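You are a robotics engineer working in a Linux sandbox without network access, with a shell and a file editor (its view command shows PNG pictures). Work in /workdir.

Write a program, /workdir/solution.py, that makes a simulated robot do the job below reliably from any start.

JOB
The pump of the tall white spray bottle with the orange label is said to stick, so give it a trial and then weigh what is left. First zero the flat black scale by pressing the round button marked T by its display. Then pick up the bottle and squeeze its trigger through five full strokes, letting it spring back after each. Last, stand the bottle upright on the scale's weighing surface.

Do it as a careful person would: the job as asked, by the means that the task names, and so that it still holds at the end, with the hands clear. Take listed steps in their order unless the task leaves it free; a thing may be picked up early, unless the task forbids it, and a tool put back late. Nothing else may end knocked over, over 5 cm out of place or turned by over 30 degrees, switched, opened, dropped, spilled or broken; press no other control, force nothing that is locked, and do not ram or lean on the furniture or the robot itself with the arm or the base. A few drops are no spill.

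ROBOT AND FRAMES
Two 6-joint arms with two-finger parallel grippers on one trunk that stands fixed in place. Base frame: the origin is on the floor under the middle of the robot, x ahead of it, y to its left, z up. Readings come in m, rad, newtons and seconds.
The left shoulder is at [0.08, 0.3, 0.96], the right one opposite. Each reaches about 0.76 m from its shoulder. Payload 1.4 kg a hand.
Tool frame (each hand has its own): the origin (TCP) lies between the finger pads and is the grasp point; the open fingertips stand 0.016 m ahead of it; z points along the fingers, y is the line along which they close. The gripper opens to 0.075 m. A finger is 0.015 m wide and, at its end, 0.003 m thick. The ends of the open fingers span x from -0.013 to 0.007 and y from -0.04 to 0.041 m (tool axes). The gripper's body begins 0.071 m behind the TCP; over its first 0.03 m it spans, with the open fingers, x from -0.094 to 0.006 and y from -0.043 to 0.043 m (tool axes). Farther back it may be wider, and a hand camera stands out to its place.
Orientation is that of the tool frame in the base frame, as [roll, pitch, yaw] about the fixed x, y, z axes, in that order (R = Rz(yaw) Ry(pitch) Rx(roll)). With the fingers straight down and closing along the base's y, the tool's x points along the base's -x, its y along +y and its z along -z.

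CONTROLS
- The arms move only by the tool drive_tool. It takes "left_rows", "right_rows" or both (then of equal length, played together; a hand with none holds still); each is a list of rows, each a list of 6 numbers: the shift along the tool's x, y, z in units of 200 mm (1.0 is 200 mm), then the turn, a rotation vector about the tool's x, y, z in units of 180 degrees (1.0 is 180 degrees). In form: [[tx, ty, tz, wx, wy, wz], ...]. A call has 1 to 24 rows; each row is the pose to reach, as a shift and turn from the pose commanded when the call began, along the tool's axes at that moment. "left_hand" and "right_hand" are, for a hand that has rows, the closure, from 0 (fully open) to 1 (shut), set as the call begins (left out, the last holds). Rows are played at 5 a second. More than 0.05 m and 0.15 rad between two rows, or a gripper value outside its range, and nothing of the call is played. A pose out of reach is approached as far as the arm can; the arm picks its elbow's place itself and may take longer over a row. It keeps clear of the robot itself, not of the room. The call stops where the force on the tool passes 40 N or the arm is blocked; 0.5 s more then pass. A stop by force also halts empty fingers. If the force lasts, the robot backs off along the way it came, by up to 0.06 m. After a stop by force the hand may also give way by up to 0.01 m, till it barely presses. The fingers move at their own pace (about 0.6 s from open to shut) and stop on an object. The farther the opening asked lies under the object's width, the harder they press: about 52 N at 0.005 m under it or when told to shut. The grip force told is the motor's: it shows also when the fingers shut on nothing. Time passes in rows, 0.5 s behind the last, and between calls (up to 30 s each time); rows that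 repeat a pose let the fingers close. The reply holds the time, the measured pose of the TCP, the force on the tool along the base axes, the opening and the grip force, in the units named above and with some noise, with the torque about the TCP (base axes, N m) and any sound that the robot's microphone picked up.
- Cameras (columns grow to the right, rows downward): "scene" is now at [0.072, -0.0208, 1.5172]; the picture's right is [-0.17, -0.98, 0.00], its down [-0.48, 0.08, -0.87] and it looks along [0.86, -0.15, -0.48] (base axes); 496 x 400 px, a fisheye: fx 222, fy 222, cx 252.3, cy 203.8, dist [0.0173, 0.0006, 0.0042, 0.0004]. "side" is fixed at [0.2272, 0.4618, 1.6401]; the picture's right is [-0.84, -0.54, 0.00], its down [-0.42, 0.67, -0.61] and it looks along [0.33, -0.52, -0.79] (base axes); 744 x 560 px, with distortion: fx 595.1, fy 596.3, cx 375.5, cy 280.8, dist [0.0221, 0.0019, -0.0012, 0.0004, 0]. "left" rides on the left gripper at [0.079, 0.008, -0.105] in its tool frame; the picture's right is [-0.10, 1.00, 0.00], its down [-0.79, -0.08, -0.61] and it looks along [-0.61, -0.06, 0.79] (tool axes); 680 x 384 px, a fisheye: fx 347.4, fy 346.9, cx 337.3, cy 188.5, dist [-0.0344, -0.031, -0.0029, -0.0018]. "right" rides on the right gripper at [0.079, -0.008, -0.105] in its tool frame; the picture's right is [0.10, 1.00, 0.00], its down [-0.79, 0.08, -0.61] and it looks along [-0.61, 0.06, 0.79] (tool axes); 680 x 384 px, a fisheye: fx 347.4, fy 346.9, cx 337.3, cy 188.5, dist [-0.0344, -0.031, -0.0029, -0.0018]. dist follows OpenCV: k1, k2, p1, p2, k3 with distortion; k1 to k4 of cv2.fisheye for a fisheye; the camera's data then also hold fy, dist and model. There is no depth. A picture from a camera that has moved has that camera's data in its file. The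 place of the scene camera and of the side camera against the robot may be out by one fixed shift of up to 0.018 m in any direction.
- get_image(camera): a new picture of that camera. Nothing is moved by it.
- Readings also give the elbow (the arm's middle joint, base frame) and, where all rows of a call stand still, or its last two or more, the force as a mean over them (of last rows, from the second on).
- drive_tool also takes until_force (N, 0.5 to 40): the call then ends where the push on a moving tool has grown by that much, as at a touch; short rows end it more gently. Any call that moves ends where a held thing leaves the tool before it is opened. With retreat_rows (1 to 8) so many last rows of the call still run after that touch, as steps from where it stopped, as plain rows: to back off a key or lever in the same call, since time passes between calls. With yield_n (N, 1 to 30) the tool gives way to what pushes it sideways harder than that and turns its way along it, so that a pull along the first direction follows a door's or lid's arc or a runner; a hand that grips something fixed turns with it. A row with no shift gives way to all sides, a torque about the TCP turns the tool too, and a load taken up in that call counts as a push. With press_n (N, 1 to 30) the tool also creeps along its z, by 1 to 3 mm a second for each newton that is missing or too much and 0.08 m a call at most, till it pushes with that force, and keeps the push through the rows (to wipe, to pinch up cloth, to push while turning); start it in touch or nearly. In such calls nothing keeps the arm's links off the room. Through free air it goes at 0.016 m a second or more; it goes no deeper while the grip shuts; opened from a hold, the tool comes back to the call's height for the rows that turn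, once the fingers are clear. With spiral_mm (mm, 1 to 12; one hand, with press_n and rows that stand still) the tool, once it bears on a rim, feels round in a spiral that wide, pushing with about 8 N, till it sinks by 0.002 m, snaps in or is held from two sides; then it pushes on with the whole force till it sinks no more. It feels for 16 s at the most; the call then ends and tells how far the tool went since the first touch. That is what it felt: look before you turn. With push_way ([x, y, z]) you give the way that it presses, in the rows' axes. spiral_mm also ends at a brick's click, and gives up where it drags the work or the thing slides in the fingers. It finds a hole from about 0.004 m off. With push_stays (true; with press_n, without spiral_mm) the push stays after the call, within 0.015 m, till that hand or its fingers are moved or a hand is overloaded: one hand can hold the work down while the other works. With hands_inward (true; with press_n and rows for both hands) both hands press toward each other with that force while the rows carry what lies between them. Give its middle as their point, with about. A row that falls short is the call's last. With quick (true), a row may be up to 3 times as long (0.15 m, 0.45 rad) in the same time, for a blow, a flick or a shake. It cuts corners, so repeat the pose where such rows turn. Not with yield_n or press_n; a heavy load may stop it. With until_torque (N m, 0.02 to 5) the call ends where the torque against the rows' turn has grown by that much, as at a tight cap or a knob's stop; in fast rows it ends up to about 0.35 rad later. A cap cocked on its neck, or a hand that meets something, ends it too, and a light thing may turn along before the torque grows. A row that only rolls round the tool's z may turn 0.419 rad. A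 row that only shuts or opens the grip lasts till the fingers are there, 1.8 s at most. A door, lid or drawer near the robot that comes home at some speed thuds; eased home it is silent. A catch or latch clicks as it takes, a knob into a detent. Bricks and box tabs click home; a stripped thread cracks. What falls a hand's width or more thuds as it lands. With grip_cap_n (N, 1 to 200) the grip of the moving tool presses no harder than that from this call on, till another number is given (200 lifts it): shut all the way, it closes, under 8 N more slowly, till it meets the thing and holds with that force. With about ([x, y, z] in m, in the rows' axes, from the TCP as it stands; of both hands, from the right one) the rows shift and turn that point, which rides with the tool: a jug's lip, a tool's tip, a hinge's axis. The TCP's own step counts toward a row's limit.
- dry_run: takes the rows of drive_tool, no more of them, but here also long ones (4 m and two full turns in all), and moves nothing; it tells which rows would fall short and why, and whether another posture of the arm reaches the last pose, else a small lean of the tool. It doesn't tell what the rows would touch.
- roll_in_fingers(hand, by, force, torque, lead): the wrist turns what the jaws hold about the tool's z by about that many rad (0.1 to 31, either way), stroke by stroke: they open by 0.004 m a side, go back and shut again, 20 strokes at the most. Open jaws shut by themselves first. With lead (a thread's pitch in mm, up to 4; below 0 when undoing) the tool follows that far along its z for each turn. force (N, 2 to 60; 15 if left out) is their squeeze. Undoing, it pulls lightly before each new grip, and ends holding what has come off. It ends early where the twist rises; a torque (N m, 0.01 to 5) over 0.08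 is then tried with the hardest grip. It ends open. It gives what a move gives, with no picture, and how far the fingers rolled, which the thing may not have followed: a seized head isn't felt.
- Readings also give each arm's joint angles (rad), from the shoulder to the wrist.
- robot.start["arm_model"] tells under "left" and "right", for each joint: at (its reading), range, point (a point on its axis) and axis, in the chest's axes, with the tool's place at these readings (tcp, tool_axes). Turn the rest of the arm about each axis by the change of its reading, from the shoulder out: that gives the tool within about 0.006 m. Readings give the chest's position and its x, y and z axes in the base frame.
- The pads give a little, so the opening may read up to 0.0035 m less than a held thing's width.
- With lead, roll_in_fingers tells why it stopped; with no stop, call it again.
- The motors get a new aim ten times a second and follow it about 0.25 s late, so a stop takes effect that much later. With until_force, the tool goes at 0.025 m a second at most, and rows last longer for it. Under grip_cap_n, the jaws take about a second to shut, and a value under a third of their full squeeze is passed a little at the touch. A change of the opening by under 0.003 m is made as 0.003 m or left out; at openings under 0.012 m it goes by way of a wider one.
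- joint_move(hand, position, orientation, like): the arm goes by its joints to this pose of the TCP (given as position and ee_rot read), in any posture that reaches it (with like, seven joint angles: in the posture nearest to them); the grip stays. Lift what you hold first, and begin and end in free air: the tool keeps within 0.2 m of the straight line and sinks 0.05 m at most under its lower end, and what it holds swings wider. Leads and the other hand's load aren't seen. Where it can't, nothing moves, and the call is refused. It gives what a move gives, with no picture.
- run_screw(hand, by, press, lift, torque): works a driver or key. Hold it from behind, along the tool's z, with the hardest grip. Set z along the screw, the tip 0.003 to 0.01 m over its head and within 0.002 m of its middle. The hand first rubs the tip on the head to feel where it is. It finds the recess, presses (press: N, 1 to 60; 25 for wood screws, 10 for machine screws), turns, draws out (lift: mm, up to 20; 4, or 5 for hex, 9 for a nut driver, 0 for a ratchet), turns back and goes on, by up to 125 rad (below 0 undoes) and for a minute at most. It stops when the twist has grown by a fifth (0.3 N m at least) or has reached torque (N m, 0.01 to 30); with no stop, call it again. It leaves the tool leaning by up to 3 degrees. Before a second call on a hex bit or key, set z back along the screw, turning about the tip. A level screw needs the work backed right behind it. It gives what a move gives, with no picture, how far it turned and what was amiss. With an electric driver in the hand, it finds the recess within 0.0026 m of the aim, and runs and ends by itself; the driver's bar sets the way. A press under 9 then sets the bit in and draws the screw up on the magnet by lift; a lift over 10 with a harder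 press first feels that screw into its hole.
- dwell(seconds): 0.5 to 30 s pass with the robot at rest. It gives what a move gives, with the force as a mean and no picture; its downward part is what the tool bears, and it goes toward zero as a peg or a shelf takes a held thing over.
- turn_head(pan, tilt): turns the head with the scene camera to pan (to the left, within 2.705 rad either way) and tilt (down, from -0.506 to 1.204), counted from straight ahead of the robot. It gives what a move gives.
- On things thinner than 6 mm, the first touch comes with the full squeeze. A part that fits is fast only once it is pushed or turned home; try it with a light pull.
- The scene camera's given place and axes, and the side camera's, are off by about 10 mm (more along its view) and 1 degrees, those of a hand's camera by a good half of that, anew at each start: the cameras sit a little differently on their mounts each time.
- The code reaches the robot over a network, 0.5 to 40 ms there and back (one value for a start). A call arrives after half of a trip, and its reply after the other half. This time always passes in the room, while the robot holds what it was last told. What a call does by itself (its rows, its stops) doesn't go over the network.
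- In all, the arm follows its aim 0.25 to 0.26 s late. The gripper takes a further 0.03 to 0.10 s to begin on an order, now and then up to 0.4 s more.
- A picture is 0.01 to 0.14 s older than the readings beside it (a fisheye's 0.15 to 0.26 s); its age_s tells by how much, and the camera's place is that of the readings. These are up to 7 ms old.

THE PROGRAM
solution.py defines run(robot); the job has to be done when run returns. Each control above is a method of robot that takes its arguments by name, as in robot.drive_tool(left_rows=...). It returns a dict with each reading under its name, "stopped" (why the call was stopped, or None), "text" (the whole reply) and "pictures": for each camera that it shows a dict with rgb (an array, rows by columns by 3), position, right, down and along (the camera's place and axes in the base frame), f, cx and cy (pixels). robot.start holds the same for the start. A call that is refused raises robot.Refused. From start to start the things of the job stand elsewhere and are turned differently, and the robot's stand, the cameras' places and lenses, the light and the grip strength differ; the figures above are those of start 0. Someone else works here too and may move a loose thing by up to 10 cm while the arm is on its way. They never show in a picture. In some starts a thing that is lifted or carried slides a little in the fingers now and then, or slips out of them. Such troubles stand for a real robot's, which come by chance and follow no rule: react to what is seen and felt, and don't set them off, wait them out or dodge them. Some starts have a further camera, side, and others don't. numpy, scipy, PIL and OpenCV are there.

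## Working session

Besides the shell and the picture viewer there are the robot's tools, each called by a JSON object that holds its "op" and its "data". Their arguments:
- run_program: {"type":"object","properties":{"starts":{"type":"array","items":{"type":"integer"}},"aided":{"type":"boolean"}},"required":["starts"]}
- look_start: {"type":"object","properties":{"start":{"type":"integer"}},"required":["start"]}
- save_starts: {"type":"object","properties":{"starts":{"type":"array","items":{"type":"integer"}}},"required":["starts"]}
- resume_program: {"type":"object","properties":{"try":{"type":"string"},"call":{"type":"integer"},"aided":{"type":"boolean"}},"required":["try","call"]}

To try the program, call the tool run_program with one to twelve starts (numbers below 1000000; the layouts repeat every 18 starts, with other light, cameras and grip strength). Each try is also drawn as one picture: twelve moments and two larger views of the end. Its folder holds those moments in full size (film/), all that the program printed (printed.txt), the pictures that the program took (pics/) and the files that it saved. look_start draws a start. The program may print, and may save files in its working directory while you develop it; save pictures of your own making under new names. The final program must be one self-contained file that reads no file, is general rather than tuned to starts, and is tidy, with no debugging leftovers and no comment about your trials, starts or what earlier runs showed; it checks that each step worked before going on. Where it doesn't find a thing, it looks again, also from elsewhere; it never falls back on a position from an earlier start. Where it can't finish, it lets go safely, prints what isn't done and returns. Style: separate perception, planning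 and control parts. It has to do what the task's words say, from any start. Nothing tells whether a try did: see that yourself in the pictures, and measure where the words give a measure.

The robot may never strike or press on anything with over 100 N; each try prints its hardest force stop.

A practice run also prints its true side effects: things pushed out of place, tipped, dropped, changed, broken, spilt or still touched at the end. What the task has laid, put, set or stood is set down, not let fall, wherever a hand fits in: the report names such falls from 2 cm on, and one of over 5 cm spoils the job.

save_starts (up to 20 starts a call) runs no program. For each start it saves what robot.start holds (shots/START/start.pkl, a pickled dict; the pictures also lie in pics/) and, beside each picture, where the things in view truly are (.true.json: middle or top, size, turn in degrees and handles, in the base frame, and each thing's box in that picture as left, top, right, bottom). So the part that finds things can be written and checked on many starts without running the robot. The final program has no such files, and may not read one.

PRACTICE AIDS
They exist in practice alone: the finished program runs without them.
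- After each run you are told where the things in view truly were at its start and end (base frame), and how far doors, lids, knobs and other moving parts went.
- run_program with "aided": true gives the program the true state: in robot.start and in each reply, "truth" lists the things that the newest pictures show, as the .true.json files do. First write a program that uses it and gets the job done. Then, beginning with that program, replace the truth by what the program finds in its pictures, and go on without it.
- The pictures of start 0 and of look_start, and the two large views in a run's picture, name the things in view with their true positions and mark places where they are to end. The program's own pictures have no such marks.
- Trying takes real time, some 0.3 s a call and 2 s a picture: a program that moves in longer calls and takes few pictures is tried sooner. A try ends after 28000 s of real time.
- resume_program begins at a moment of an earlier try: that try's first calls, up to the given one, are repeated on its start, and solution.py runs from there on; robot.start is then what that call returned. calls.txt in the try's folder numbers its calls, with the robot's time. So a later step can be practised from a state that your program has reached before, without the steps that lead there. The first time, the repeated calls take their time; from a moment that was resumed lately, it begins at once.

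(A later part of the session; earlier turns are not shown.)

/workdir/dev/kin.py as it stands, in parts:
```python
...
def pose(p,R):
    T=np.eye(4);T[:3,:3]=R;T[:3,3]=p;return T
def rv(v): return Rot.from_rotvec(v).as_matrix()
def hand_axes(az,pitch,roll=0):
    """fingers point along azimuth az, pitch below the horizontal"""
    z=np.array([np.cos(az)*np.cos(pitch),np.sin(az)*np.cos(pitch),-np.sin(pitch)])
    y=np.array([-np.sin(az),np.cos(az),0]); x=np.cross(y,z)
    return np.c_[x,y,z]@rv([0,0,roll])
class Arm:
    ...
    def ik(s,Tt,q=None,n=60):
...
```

```bash
cd /workdir; cat > dev/mo.py <<'E'
import pickle
r_=np.radians
def meas(rep,h): return pose(rep[h+'_position'],Rot.from_euler('xyz',rep[h+'_ee_rot']).as_matrix())
def inv(T): return pose(-T[:3,:3].T@T[:3,3],T[:3,:3].T)
class Ctl:
    def __init__(s,robot):
        s.r=robot; s.rep=robot.start; s.n=0; s.log=[]
        s.cmd={h:meas(s.rep,h) for h in('left','right')}
    def T(s,h): return meas(s.rep,h)
    def go(s,h,Tt,step=0.03,ang=0.12,hand=None,hold=1,show=True,**kw):
        T=s.T(h); D=inv(T)@Tt; w=Rot.from_matrix(D[:3,:3]).as_rotvec(); t=D[:3,3]
        n=max(1,int(np.ceil(max(np.linalg.norm(t)/step,np.linalg.norm(w)/ang))))
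        Ps=[pose(t*k/n,rv(w*k/n)) for k in range(1,n+1)]+[D]*hold
        B=np.eye(4)
        while Ps:
            c,Ps=Ps[:24],Ps[24:]
            rows=[]
            for P in c:
                E=inv(B)@P; rows.append([*(E[:3,3]/0.2),*(Rot.from_matrix(E[:3,:3]).as_rotvec()/np.pi)])
            B=c[-1]
            a={h+'_rows':rows}
            if hand is not None: a[h+'_hand']=hand
            s.rep=s.r.drive_tool(**a,**kw)
            if s.rep['stopped']: print('STOP',s.rep['stopped']); break
        if show: s.show(h,Tt)
        return s.rep
    def show(s,h,Tt=None):
        T=s.T(h); rep=s.rep
        e='' if Tt is None else f"err {np.round((T[:3,3]-Tt[:3,3])*1000,1)} {np.degrees(Rot.from_matrix(T[:3,:3]@Tt[:3,:3].T).as_rotvec()).round(1)}"
        print(f"t={rep['t']:.1f} {h} p={T[:3,3].round(4)} {e} F={rep[h+'_ft_force']} open={rep[h+'_opening']} g={rep[h+'_grip_force']}")
    def snap(s,*cams):
        for c in cams:
            rep=s.r.get_image(camera=c); s.log.append((c,rep)); 
        pickle.dump(s.log,open('log.pkl','wb'))
        return rep
def truth(rep,name):
    t=rep['truth']
    if isinstance(t,dict): t=t.get('things',t)
    for x in t:
        if x['name']==name: return x
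E
cat > dev/e1.py <<'E'
def run(robot):
    c=Ctl(robot)
    print(type(robot.start['truth']), str(robot.start['truth'])[:300])
    b=truth(robot.start,'spray bottle'); print(b)
    c.go('right',pose([0.36,-0.3,1.05],hand_axes(0,r_(30))))
    print(c.rep['text']); print(c.rep.keys(), c.rep['pictures'].keys())
    c.go('left',pose([0.36,0.3,1.05],hand_axes(0,r_(30))))
    c.snap('right','left','scene')
    # look at the left gripper from the right
    c.go('left',pose([0.42,0.05,1.12],hand_axes(r_(-20),0)))
    c.go('right',pose([0.36,-0.13,1.16],hand_axes(r_(70),r_(40))))
    r=c.snap('right','side'); print(r['text'])
    c.go('left',pose([0.42,0.05,1.12],hand_axes(r_(-20),0)),hand=1,hold=5)
    c.snap('right','left')
    c.go('left',pose([0.36,0.3,1.05],hand_axes(0,r_(30))),hand=0)
    p=np.array(b['centre']); az0=r_(b['yaw'])+np.pi/2
    for az,d,z,pit in [(66,0.16,1.12,40),(66,0.08,1.08,20),(66,0.05,1.075,0),(20,0.16,1.12,40),(-24,0.16,1.12,40),(-24,0.12,1.0,10)]:
        az=r_(az); T=pose([p[0]-d*np.cos(az),p[1]-d*np.sin(az),z],hand_axes(az,r_(pit)))
        c.go('right',T); c.go('right',T); c.snap('right')
    c.snap('side')
E
cat dev/kin.py dev/mo.py dev/e1.py > solution.py
```

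```text
(no output)
```

{"op": "run_program", "data": {"starts": [2], "aided": true}}

```text
start 2: the program ran to its end; ended at 31 s after 32 calls; force stops 0; side effects: none; picture: runs/002_start2/film.png
truly, at the start (base frame, m): parts scale tare button middle [0.529, 0.045, 0.879], slid to -0.0 (shut 0.0, open 0.002); spray bottle middle [0.611, -0.135, 0.995], turned -24.0 degrees; spray bottle trigger middle [0.577, -0.12, 1.085], turned to -0.0 degrees (shut 0.0, open 20.0); parts scale pan top [0.633, 0.1, 0.878], turned -90.0 degrees; big nut middle [0.55, 0.48, 0.864], turned -50.0 degrees; parts scale middle [0.615, 0.1, 0.869], turned -90.0 degrees; long bolt middle [0.591, 0.531, 0.865], turned 20.0 degrees; big nut middle [0.642, 0.505, 0.864], turned -70.0 degrees; big nut middle [0.66, 0.485, 0.864], turned -90.0 degrees; wire brush middle [0.756, 0.27, 0.88], turned -88.0 degrees; right workbench drawer middle [0.729, -0.369, 0.735], slid to 0.0 (shut 0.0, open 0.544); long bolt middle [0.647, 0.568, 0.865], turned -138.0 degrees; left workbench drawer middle [0.729, 0.369, 0.735], slid to 0.0 (shut 0.0, open 0.544); long bolt middle [0.698, 0.518, 0.865], turned -98.0 degrees; cross screwdriver middle [0.775, -0.38, 0.875], turned 98.0 degrees; hammer middle [0.798, -0.09, 0.876], turned -93.0 degrees
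truly, at the end (base frame, m): parts scale tare button middle [0.529, 0.045, 0.879], slid to -0.0 (shut 0.0, open 0.002); spray bottle middle [0.611, -0.135, 0.995], turned -24.0 degrees; spray bottle trigger middle [0.577, -0.12, 1.085], turned to -0.0 degrees (shut 0.0, open 20.0); parts scale pan top [0.633, 0.1, 0.878], turned -90.0 degrees; parts scale middle [0.615, 0.1, 0.869], turned -90.0 degrees; hammer middle [0.798, -0.09, 0.876], turned -93.0 degrees; started screw middle [0.9, -0.14, 0.902], turned to 0.0 degrees (shut 0.0, open 1656.0); pine batten middle [0.905, -0.08, 0.882], turned -95.0 degrees; started nail middle [0.91, -0.02, 0.911], slid to 0.0 (shut 0.0, open 0.024); cross screwdriver middle [0.775, -0.38, 0.875], turned 98.0 degrees; wire brush middle [0.756, 0.27, 0.88], turned -88.0 degrees; vice screw bar middle [0.41, 0.7, 0.906], turned to 0.0 degrees (shut 0.0, open 200.0); bracket bolt middle [0.857, 0.152, 0.882], turned to 0.0 degrees (shut 0.0, open 200.0); right workbench drawer middle [0.729, -0.369, 0.735], slid to 0.0 (shut 0.0, open 0.544)
truly, parts that move: parts scale tare button slides from 0 (shut) to 2 (open) mm: -0 at the start, -0 to -0 on the way, -0 at the end; spray bottle trigger turns from 0 (shut) to 20 (open) degrees: -0 at the start, -0 to -0 on the way, -0 at the end; right workbench drawer slides from 0 (shut) to 544 (open) mm: 0 at the start, 0 to 0 on the way, 0 at the end; left workbench drawer slides from 0 (shut) to 544 (open) mm: 0 at the start, 0 to 0 on the way, 0 at the end; vice screw bar turns from 0 (shut) to 200 (open) degrees: 0 at the start, 0 to 0 on the way, 0 at the end; vice jaw slides from 0 (shut) to 80 (open) mm: 0 at the start, 0 to 0 on the way, 0 at the end; started screw turns from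 0 (shut) to 1656 (open) degrees: 0 at the start, 0 to 0 on the way, 0 at the end; started nail slides from 0 (shut) to 24 (open) mm: 0 at the start, 0 to 0 on the way, 0 at the end
 [[1.0, 0.0, 0.0], [0.0, 1.0, 0.0], [0.0, 0.0, 1.0]]
head pan, tilt: [-0.408, 0.899]
dict_keys(['stopped', 'text', 't', 'left_position', 'left_ee_rot', 'left_ft_force', 'left_wrist_torque', 'left_opening', 'left_grip_force', 'left_joint angles', 'left_elbow', 'right_position', 'right_ee_rot', 'right_ft_force', 'right_wrist_torque', 'right_opening', 'right_grip_force', 'right_joint angles', 'right_elbow', "right joints allow a turn about the tool's z of", 'chest position', 'chest axes', 'head pan, tilt', 'truth', 'pictures']) dict_keys([])
t=5.1 left p=[0.3593 0.3001 1.0517] err [-0.7  0.1  1.7] [0.  0.  0.1] F=[0.4, 0.2, 3.6] open=0.0751 g=0.1
t=7.6 left p=[0.4186 0.0529 1.1139] err [-1.4  2.9 -6.1] [0.3 1.  0.2] F=[-1.6, 3.7, -2.2] open=0.0751 g=0.0
t=10.5 right p=[ 0.3589 -0.1323  1.1596] err [-1.1 -2.3 -0.4] [-0.1 -0.9 -0.7] F=[-2.9, -1.1, -4.1] open=0.0751 g=0.1
taken
t=12.3 left p=[0.4209 0.0487 1.1203] err [ 0.9 -1.3  0.3] [ 0.  -0.3  0. ] F=[-2.0, 3.2, -1.2] open=0.0 g=39.3
t=14.8 left p=[0.3626 0.2965 1.0483] err [ 2.6 -3.5 -1.7] [-0.3 -0.4  0.1] F=[1.6, -1.9, -1.9] open=0.0751 g=0.1
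t=16.5 right p=[ 0.4689 -0.2158  1.136 ] err [-77.   65.4  16. ] [-0.2 -0.6  1.6] F=[-2.0, 1.7, -2.1] open=0.0751 g=0.0
t=17.2 right p=[ 0.4746 -0.2214  1.1327] err [-71.3  59.8  12.7] [-0.2 -0.7  1.2] F=[2.1, 0.4, 2.5] open=0.0751 g=0.0
t=18.8 right p=[ 0.5786 -0.2068  1.0862] err [0.1 1.3 6.2] [-0.2 -0.9  0.1] F=[-0.7, 0.9, 1.1] open=0.0751 g=0.1
t=19.7 right p=[ 0.5779 -0.2074  1.0774] err [-0.6  0.7 -2.6] [0.2 0.6 0. ] F=[-3.0, 0.3, -0.1] open=0.0751 g=0.0
t=21.0 right p=[ 0.5938 -0.1837  1.076 ] err [ 3.1 -3.   1. ] [ 0.3 -0.2 -0.7] F=[3.2, -0.8, 1.2] open=0.0751 g=0.0
t=21.9 right p=[ 0.5906 -0.1816  1.072 ] err [-0.1 -0.9 -3. ] [0.1 0.3 0.3] F=[1.9, -0.8, 0.3] open=0.0751 g=0.0
t=24.4 right p=[ 0.4604 -0.188   1.1136] err [-0.2  1.7 -6.4] [-0.2  0.5  0.6] F=[-0.5, -0.7, -1.8] open=0.0751 g=0.0
t=25.4 right p=[ 0.4605 -0.1891  1.1185] err [-0.1  0.6 -1.5] [-0.1  0.2  0.2] F=[-1.6, -1.6, -3.2] open=0.0751 g=0.1
t=27.3 right p=[ 0.4633 -0.0743  1.1288] err [-1.5 -4.4  8.8] [ 0.7 -0.8  0.9] F=[-3.2, -4.9, -3.7] open=0.0751 g=0.0
t=28.2 right p=[ 0.4643 -0.0717  1.1191] err [-0.5 -1.8 -0.9] [0.3 0.1 0.1] F=[-0.1, -0.5, 0.1] open=0.0751 g=0.1
t=29.9 right p=[ 0.5033 -0.0844  1.0035] err [1.9 1.8 3.5] [ 0.3 -0.5 -0.2] F=[0.2, 0.0, 4.7] open=0.0751 g=0.1
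t=30.8 right p=[ 0.5022 -0.0864  0.9992] err [ 0.8 -0.2 -0.8] [-0.1 -0.1 -0.3] F=[-0.1, -0.4, 1.4] open=0.0751 g=0.0
```

```bash
cd /workdir; ls runs/002_start2 runs/002_start2/pics; head -c 2500 runs/002_start2/printed.txt; cat runs/002_start2/calls.txt | head -12; cat > dev/mt.py <<'E'
import sys,cv2,numpy as np
# mt.py out cols scale files...
out,cols,sc=sys.argv[1],int(sys.argv[2]),float(sys.argv[3])
ims=[cv2.imread(f) for f in sys.argv[4:]]
H=max(i.shape[0] for i in ims);W=max(i.shape[1] for i in ims)
ims=[cv2.copyMakeBorder(i,0,H-i.shape[0],0,W-i.shape[1],cv2.BORDER_CONSTANT) for i in ims]
ims=[cv2.resize(i,None,fx=sc,fy=sc,interpolation=cv2.INTER_CUBIC if sc>1 else cv2.INTER_AREA) for i in ims]
for i,f in zip(ims,sys.argv[4:]): cv2.putText(i,'/'.join(f.split('/')[-3::2])[:-4],(4,14),0,0.45,(0,255,255),1)
while len(ims)%cols: ims.append(ims[0]*0)
cv2.imwrite(out,np.vstack([np.hstack(ims[i:i+cols]) for i in range(0,len(ims),cols)]))
E
python3 dev/mt.py v/a.png 3 1 runs/002_start2/pics/*right.png
```

```text
runs/002_start2:
calls.txt
film
film.png
log.pkl
pics
printed.txt
solution.py

runs/002_start2/pics:
000_left.json
000_left.png
000_right.json
000_right.png
000_scene.json
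000_scene.png
000_side.json
000_side.png
004_right.json
004_right.png
005_left.json
005_left.png
006_scene.json
006_scene.png
010_right.json
010_right.png
011_side.json
011_side.png
013_right.json
013_right.png
014_left.json
014_left.png
019_right.json
019_right.png
022_right.json
022_right.png
026_right.json
026_right.png
029_right.json
029_right.png
033_right.json
033_right.png
036_right.json
036_right.png
037_side.json
037_side.png
<class 'list'> [{'name': 'parts scale tare button', 'centre': [0.529, 0.045, 0.879], 'handles': [[0.529, 0.045, 0.881]], 'moves': 'slides', 'axis': [0.0, 0.0, -1.0], 'now': -0.0, 'shut_open': [0.0, 0.002]}, {'name': 'spray bottle', 'centre': [0.611, -0.135, 0.995], 'size': [0.111, 0.058, 0.27], 'yaw': -24.0, 'tilt
{'name': 'spray bottle', 'centre': [0.611, -0.135, 0.995], 'size': [0.111, 0.058, 0.27], 'yaw': -24.0, 'tilt': 0, 'foot_top_z': [0.86, 1.13]}
t=2.6 right p=[ 0.3596 -0.3002  1.0493] err [-0.4 -0.2 -0.7] [-0.   0.6 -0.1] F=[1.9, -0.1, 2.4] open=0.0751 g=0.1
t: 2.6
left_position: [0.3932, 0.2991, 0.888]
left_ee_rot: [-3.136, -0.016, 3.135]
left_ft_force: [-0.5, -0.1, -0.5]
left_wrist_torque: [-0.01, -0.02, 0.01]
left_opening: 0.0751
left_grip_force: 0.0
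left_joint angles: [0.002, 0.464, 0.0, 1.621, 1.072, 1.566, -0.005]
left_elbow: [0.198, 0.2999, 1.1959]
right_position: [0.3596, -0.3002, 1.0493]
right_ee_rot: [-3.141, 1.037, 3.141]
right_ft_force: [1.9, -0.1, 2.4]
right_wrist_torque: [-0.03, 0.06, -0.04]
right_opening: 0.0751
right_grip_force: 0.1
right_joint angles: [0.0, -0.625, 0.0, 2.295, 0.436, 1.571, 0.0]
right_elbow: [-0.0739, -0.3, 1.174]
right joints allow a turn about the tool's z of: [2.094, -2.094]
chest position: [-0.0001, -0.0, 0.9601]
chest axes: [[1.0, 0.0, 0.0], [0.0, 1.0, 0.0], [0.0, 0.0, 1.0]]
head pan, tilt: [-0.408, 0.899]
dict_keys(['stopped', 'text', 't', 'left_position', 'left_ee_rot', 'left_ft_force', 'left_wrist_torque', 'left_opening', 'left_grip_force', 'left_joint angles', 'left_elbow', 'right_position', 'right_ee_rot', 'right_ft_force', 'right_wrist_torque', 'right_opening', 'right_grip_force', 'right_joint angles', 'right_elbow', "right joints allow a turn about the tool's z of", 'chest position', 'chest axes', 'head pan, tilt', 'truth', 'pictures']) dict_keys([])
t=5.1 left p=[0.3593 0.3001 1.0517] err [-0.7  0.1  1.7] [0.  0.  0.1] F=[0.4, 0.2, 3.6] open=0.0751 g=0.1
t=7.6 left p=[0.4186 0.0529 1.1139] err [-1.4  2.9 -6.1] [0.3 1.  0.2] F=[-1.6, 3.7, -2.2] open=0.0751 g=0.0
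t=10.5 right p=[ 0.3589 -0.1323  1.1596] err [-1.1 -2.3 -0.4] [-0.1 -0.9 -0.7] F=[-2.9, -1.1, -4.1] open=0.0751 g=0.1
taken
t=12.3 left p=[0.4209 0.0487 1.1203] err [ 0.9 -1.3  0.3] [ 0.  -0.3  0. ] F=[-2.0, 3.2, -1.2] open=0.0 g=39.3
t=14.8 left p=[0.3626 0.2965 1.0483] err [ 2.6 -3.5 -1.7] [-0.3 -0.4  0.1] F=[1.6, -1.9, -1.9] open=0.0751 g=0.1
t=16.5 right p=[ 0.4689 -0.2158  1.136 ] err [-77.   65.4  16. ] [-0.2 -0.6  1.6] F=[-2.0, 1.7, -2.1]1 2.6 s drive_tool
2 5.1 s drive_tool
3 5.1 s get_image
4 5.1 s get_image
5 5.1 s get_image
6 7.6 s drive_tool
7 10.5 s drive_tool
8 10.5 s get_image
9 10.5 s get_image
10 12.3 s drive_tool
11 12.3 s get_image
12 12.3 s get_image
```

View /workdir/v/a.png

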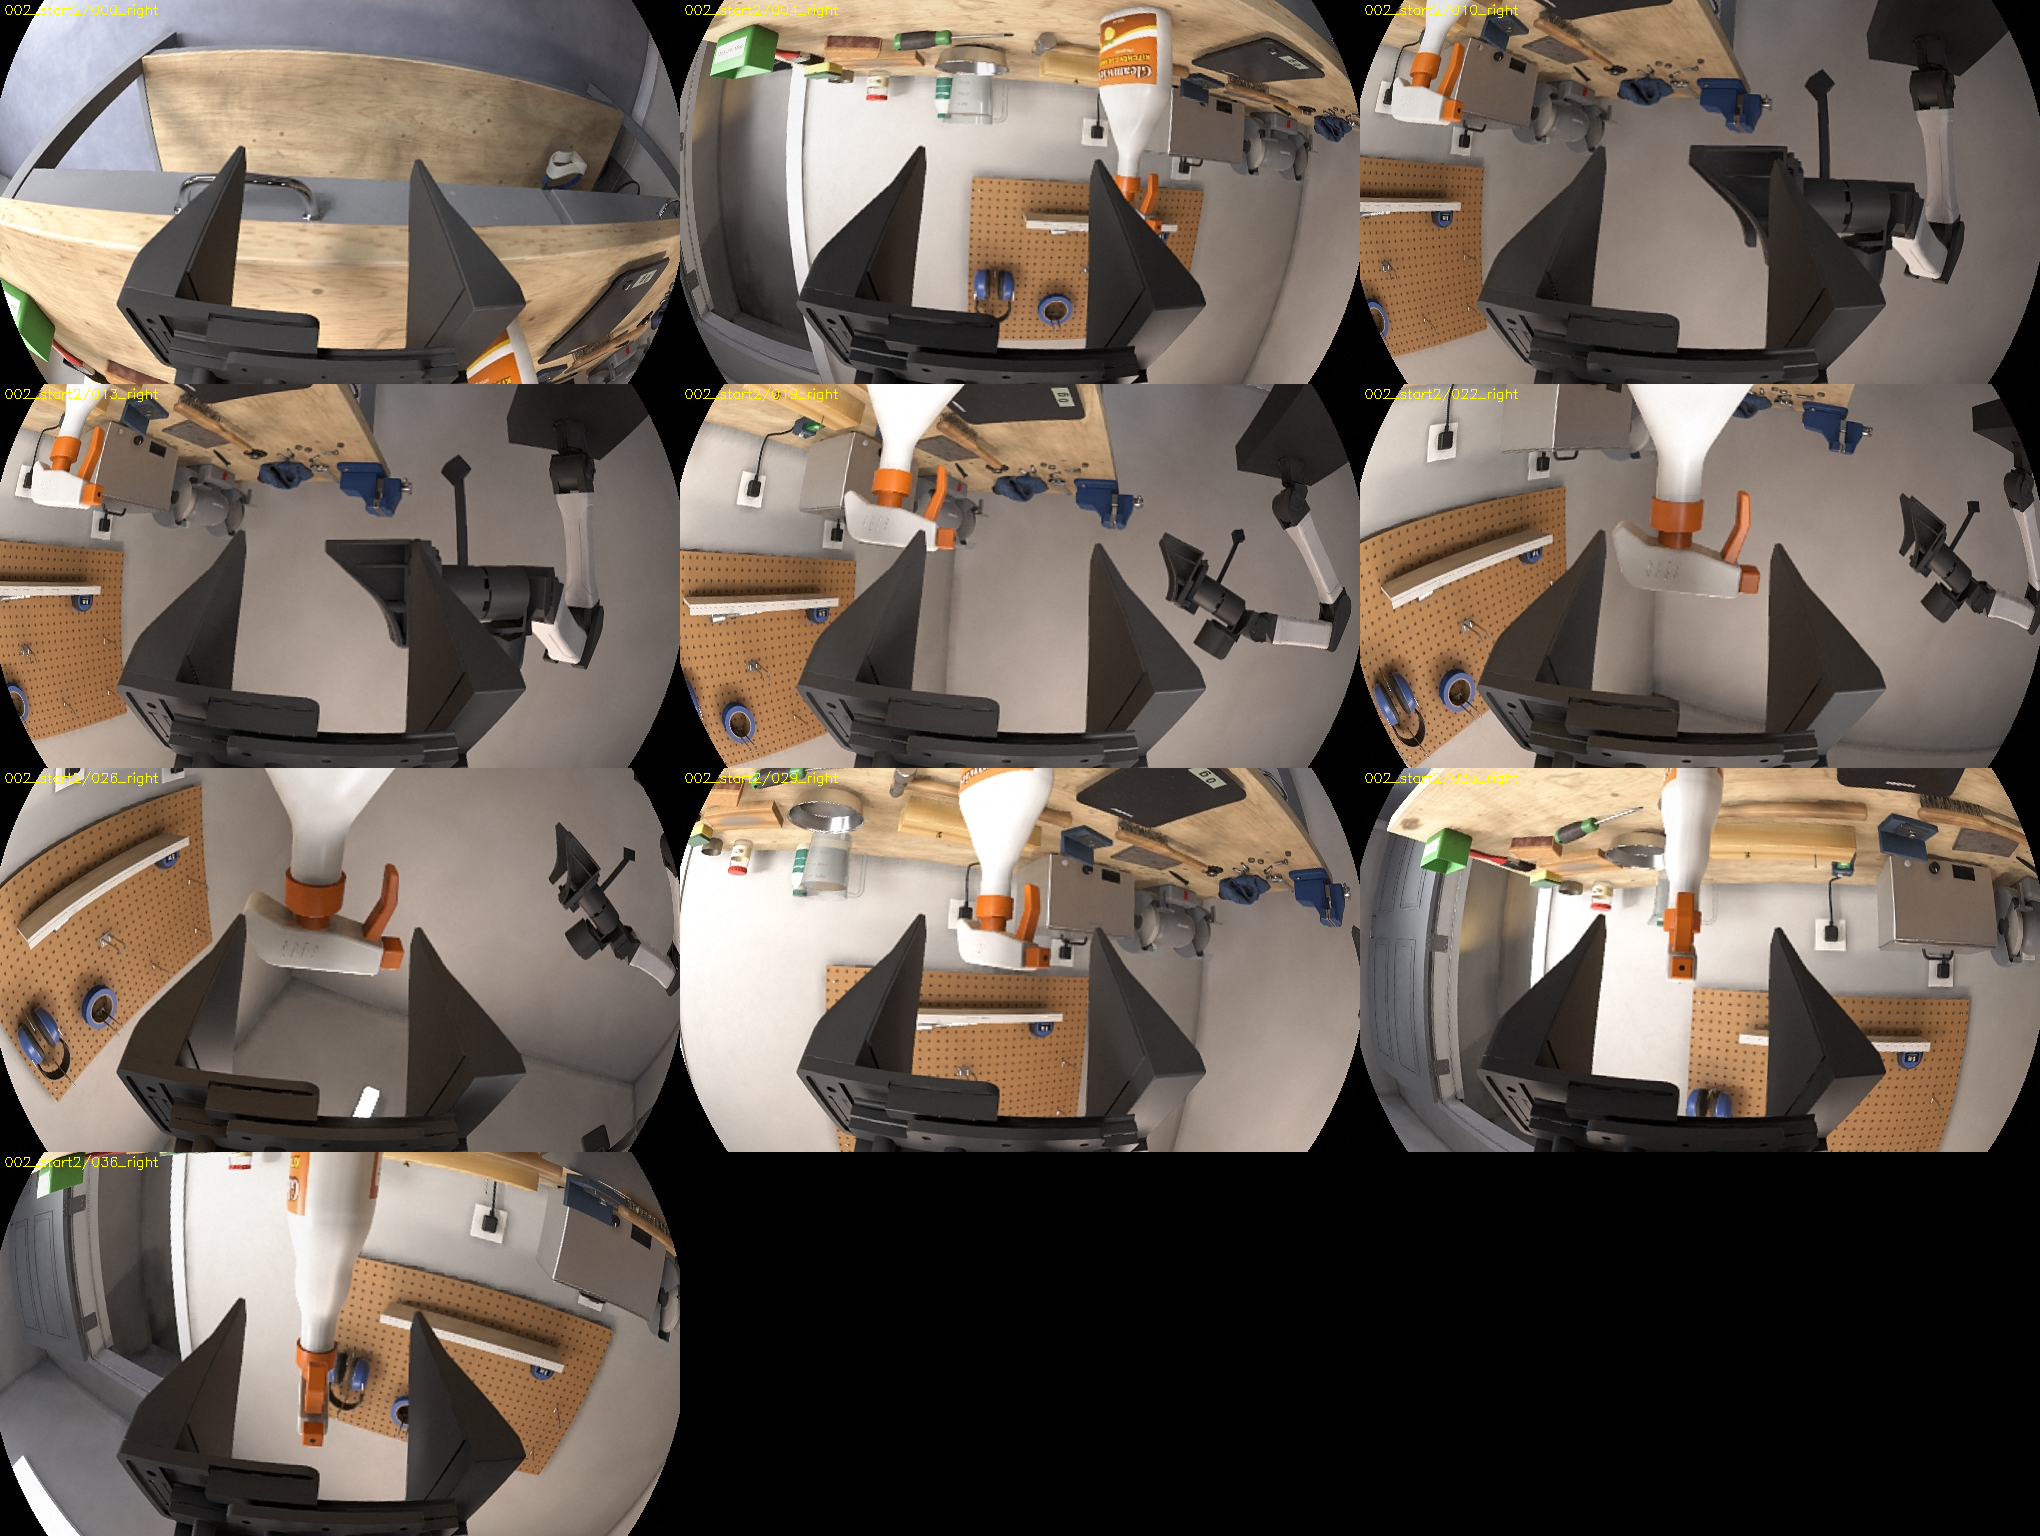

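```bash
cd /workdir; cat > dev/cam.py <<'E'
import cv2
class Cam:
    def __init__(s,p):
        s.rgb=p.get('rgb'); s.f=np.array([p['f'],p.get('fy',p['f'])]); s.c=np.array([p['cx'],p['cy']])
        s.k=np.array(p.get('dist',[0]*5),float); s.fish=p.get('model')=='fisheye'
        R=np.c_[p['right'],p['down'],p['along']]; s.T=pose(p['position'],Rot.from_matrix(R).as_matrix())
    def pix(s,X):
        X=np.asarray(X,float); x,y,z=X[...,0],X[...,1],X[...,2]
        if s.fish:
            r=np.hypot(x,y)+1e-12; t=np.arctan2(r,z); t2=t*t; k=s.k
            g=t*(1+t2*(k[0]+t2*(k[1]+t2*(k[2]+t2*k[3]))))/r; u=np.stack([x*g,y*g],-1)
        else:
            x=x/z;y=y/z;r2=x*x+y*y;k=s.k;g=1+r2*(k[0]+r2*(k[1]+r2*k[4]))
            u=np.stack([x*g+2*k[2]*x*y+k[3]*(r2+2*x*x),y*g+k[2]*(r2+2*y*y)+2*k[3]*x*y],-1)
        return u*s.f+s.c
    def proj(s,P): return s.pix((np.asarray(P,float)-s.T[:3,3])@s.T[:3,:3])
    def ray(s,uv):
        u=(np.asarray(uv,float)-s.c)/s.f; d=np.linalg.norm(u,axis=-1)+1e-12; k=s.k
        if s.fish:
            t=d.copy()
            for _ in range(12):
                t2=t*t; t=d/(1+t2*(k[0]+t2*(k[1]+t2*(k[2]+t2*k[3]))))
            return np.concatenate([u*(np.sin(t)/d)[...,None],np.cos(t)[...,None]],-1)
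        x=cv2.undistortPoints(u.reshape(-1,1,2),np.eye(3),k).reshape(u.shape)
        v=np.concatenate([x,np.ones_like(x[...,:1])],-1); return v/np.linalg.norm(v,axis=-1,keepdims=True)
def ortho(cam,o,ex,ey,xr,yr,ppm=4000,grid=0.01):
    xs=np.arange(xr[0],xr[1],1/ppm); ys=np.arange(yr[1],yr[0],-1/ppm)
    P=np.array(o)+xs[None,:,None]*np.array(ex)+ys[:,None,None]*np.array(ey)
    uv=cam.proj(P).astype(np.float32)
    im=cv2.remap(np.ascontiguousarray(cam.rgb[...,::-1]),uv[...,0],uv[...,1],cv2.INTER_CUBIC)
    g=im.copy()
    for x in np.arange(np.ceil(xr[0]/grid),xr[1]/grid)*grid:
        i=int(round((x-xr[0])*ppm)); cv2.line(g,(i,0),(i,len(ys)),(255,255,0),1); cv2.putText(im,'%d'%round(x*1000),(i+1,10),0,0.33,(0,0,255),1)
    for y in np.arange(np.ceil(yr[0]/grid),yr[1]/grid)*grid:
        i=int(round((yr[1]-y)*ppm)); cv2.line(g,(0,i),(len(xs),i),(255,255,0),1); cv2.putText(im,'%d'%round(y*1000),(0,i-1),0,0.33,(0,0,255),1)
    return cv2.addWeighted(im,0.75,g,0.25,0)
E
cat > dev/t2.py <<'E'
for f in('kin','mo','cam'): exec(open(f'dev/{f}.py').read())
L=pickle.load(open('runs/002_start2/log.pkl','rb'))
for i,(c,r) in enumerate(L): print(i,c,[k for k in r.keys()][:6], r['pictures'].keys())
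r=L[5][1]; cam=Cam(r['pictures']['right']); cam.rgb=(255*(cam.rgb/255.)**0.5).astype(np.uint8)
T=pose([0.4209,0.0487,1.1203],hand_axes(r_(-20),0))
a=ortho(cam,T[:3,3],-T[:3,2],-T[:3,0],(-0.04,0.2),(-0.16,0.13),3000)
b=truth(L[8][1],'spray bottle'); print(b)
yaw=r_(-24.0); n=-np.array([np.cos(yaw),np.sin(yaw),0])
b=ortho(Cam(L[8][1]['pictures']['right']),[0.611,-0.135,0.86],n,[0,0,1],(-0.08,0.08),(0.145,0.29),6000)
H=min(len(a),len(b))
cv2.imwrite('v/a.png',np.hstack([a[:H],b[:H]]))
E
python3 dev/t2.py
```

```text
0 right ['stopped', 'text', 'taken', 'truth', 'pictures'] dict_keys(['right'])
1 left ['stopped', 'text', 'taken', 'truth', 'pictures'] dict_keys(['left'])
2 scene ['stopped', 'text', 'taken', 'truth', 'pictures'] dict_keys(['scene'])
3 right ['stopped', 'text', 'taken', 'truth', 'pictures'] dict_keys(['right'])
4 side ['stopped', 'text', 'taken', 'truth', 'pictures'] dict_keys(['side'])
5 right ['stopped', 'text', 'taken', 'truth', 'pictures'] dict_keys(['right'])
6 left ['stopped', 'text', 'taken', 'truth', 'pictures'] dict_keys(['left'])
7 right ['stopped', 'text', 'taken', 'truth', 'pictures'] dict_keys(['right'])
8 right ['stopped', 'text', 'taken', 'truth', 'pictures'] dict_keys(['right'])
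9 right ['stopped', 'text', 'taken', 'truth', 'pictures'] dict_keys(['right'])
10 right ['stopped', 'text', 'taken', 'truth', 'pictures'] dict_keys(['right'])
11 right ['stopped', 'text', 'taken', 'truth', 'pictures'] dict_keys(['right'])
12 right ['stopped', 'text', 'taken', 'truth', 'pictures'] dict_keys(['right'])
13 side ['stopped', 'text', 'taken', 'truth', 'pictures'] dict_keys(['side'])
{'name': 'spray bottle', 'centre': [0.611, -0.135, 0.995], 'size': [0.111, 0.058, 0.27], 'yaw': -24.0, 'tilt': 0, 'foot_top_z': [0.86, 1.13]}
```

View /workdir/v/a.png

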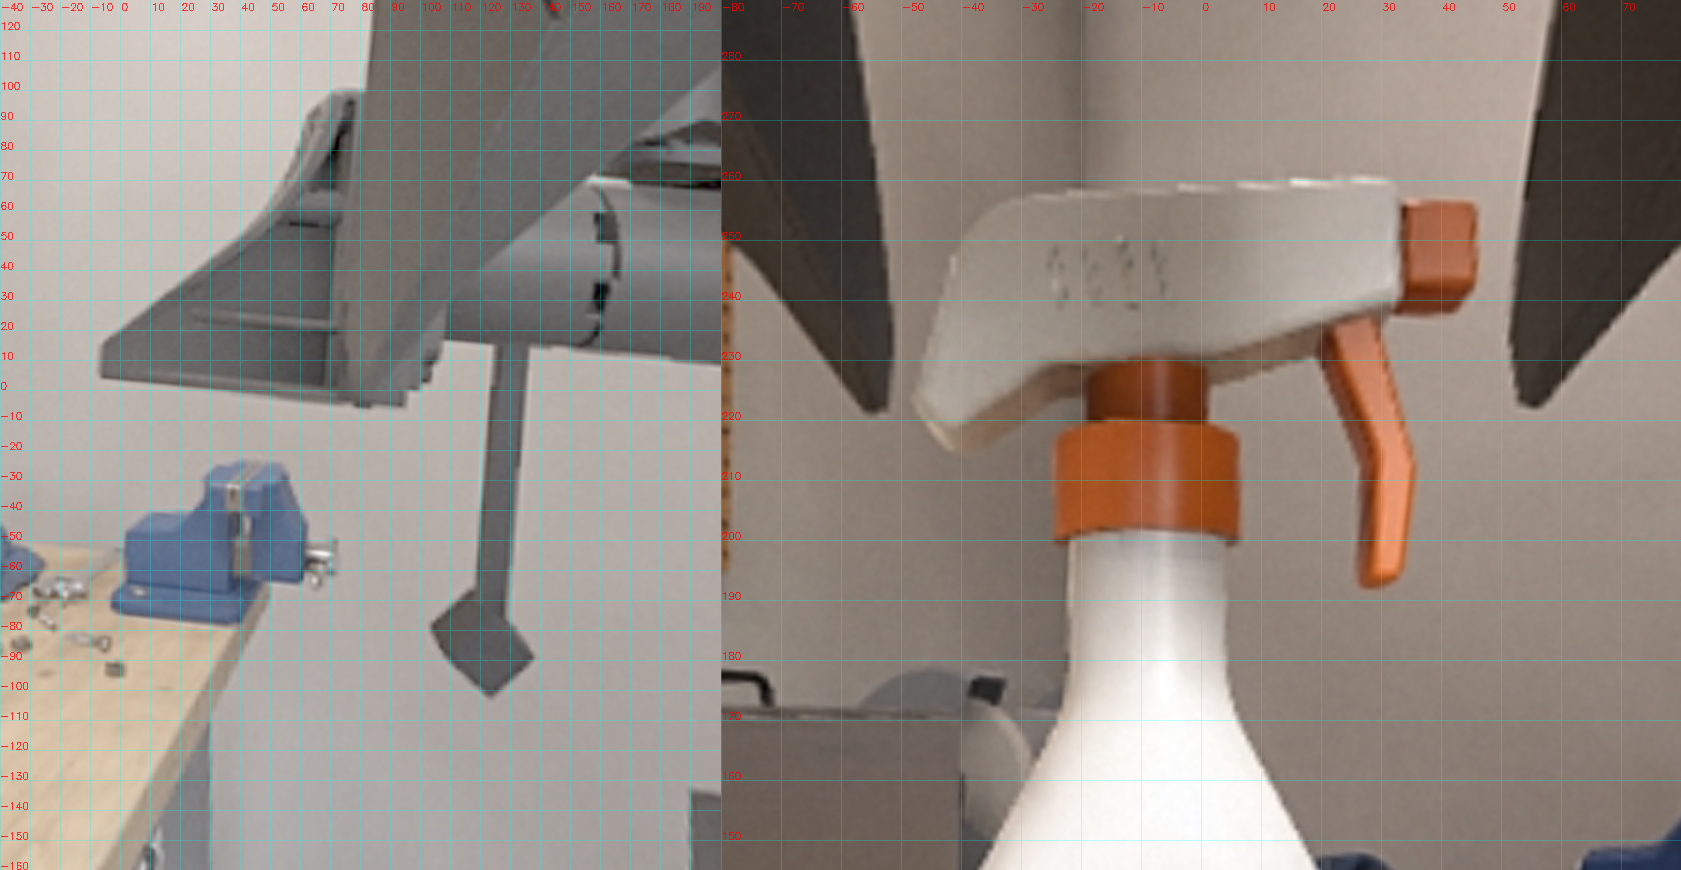

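```bash
cd /workdir; cat > dev/e2.py <<'E'
def run(robot):
    c=Ctl(robot); st=robot.start
    A={h:Arm(st['arm_model'][h],np.array(st['chest position'])) for h in('left','right')}
    b=truth(st,'spray bottle'); bt=np.array(truth(st,'parts scale tare button')['handles'][0])
    ok=lambda h,T:A[h].ik(T)[1]<1e-3
    for h,y in(('right',-0.3),('left',0.3)):
        c.go(h,pose([0.33,y,1.05],hand_axes(0,r_(35))),show=False)
    robot.turn_head(pan=-0.1,tilt=0.8)
    c.snap('scene','right','left')
    az=np.arctan2(bt[1]-0.3,bt[0]-0.06)
    for dz,back,hand in((0.11,0.0,0),(0.07,0.0,1),(0.04,0,1)):
        T=pose(bt+[0,0,dz],hand_axes(az,r_(48)))
        if ok('left',T):
            c.go('left',T,hand=hand,hold=3); c.snap('left')
    c.go('left',pose([0.33,0.3,1.08],hand_axes(0,r_(35))),hand=0,show=False)
    p=np.array(b['centre']); az0=np.degrees(np.arctan2(p[1]+0.3,p[0]-0.06))
    def at(az,d,z,pit): return pose([p[0]-d*np.cos(r_(az)),p[1]-d*np.sin(r_(az)),z],hand_axes(r_(az),r_(pit)))
    def look(*a):
        T=at(*a)
        if ok('right',T): c.go('right',T); c.snap('right')
        else: print('skip',a)
    look(az0,0.2,1.07,35)
    for da in(-40,0,40):
        look(az0+da,0.15,1.06,20)
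        look(az0+da,0.10,1.06,-5)
        look(az0+da,0.11,0.99,15)
        c.go('right',at(az0+da,0.16,1.05,10),show=False)
    c.snap('scene')
E
cat dev/kin.py dev/mo.py dev/e2.py > solution.py
```

```text
(no output)
```

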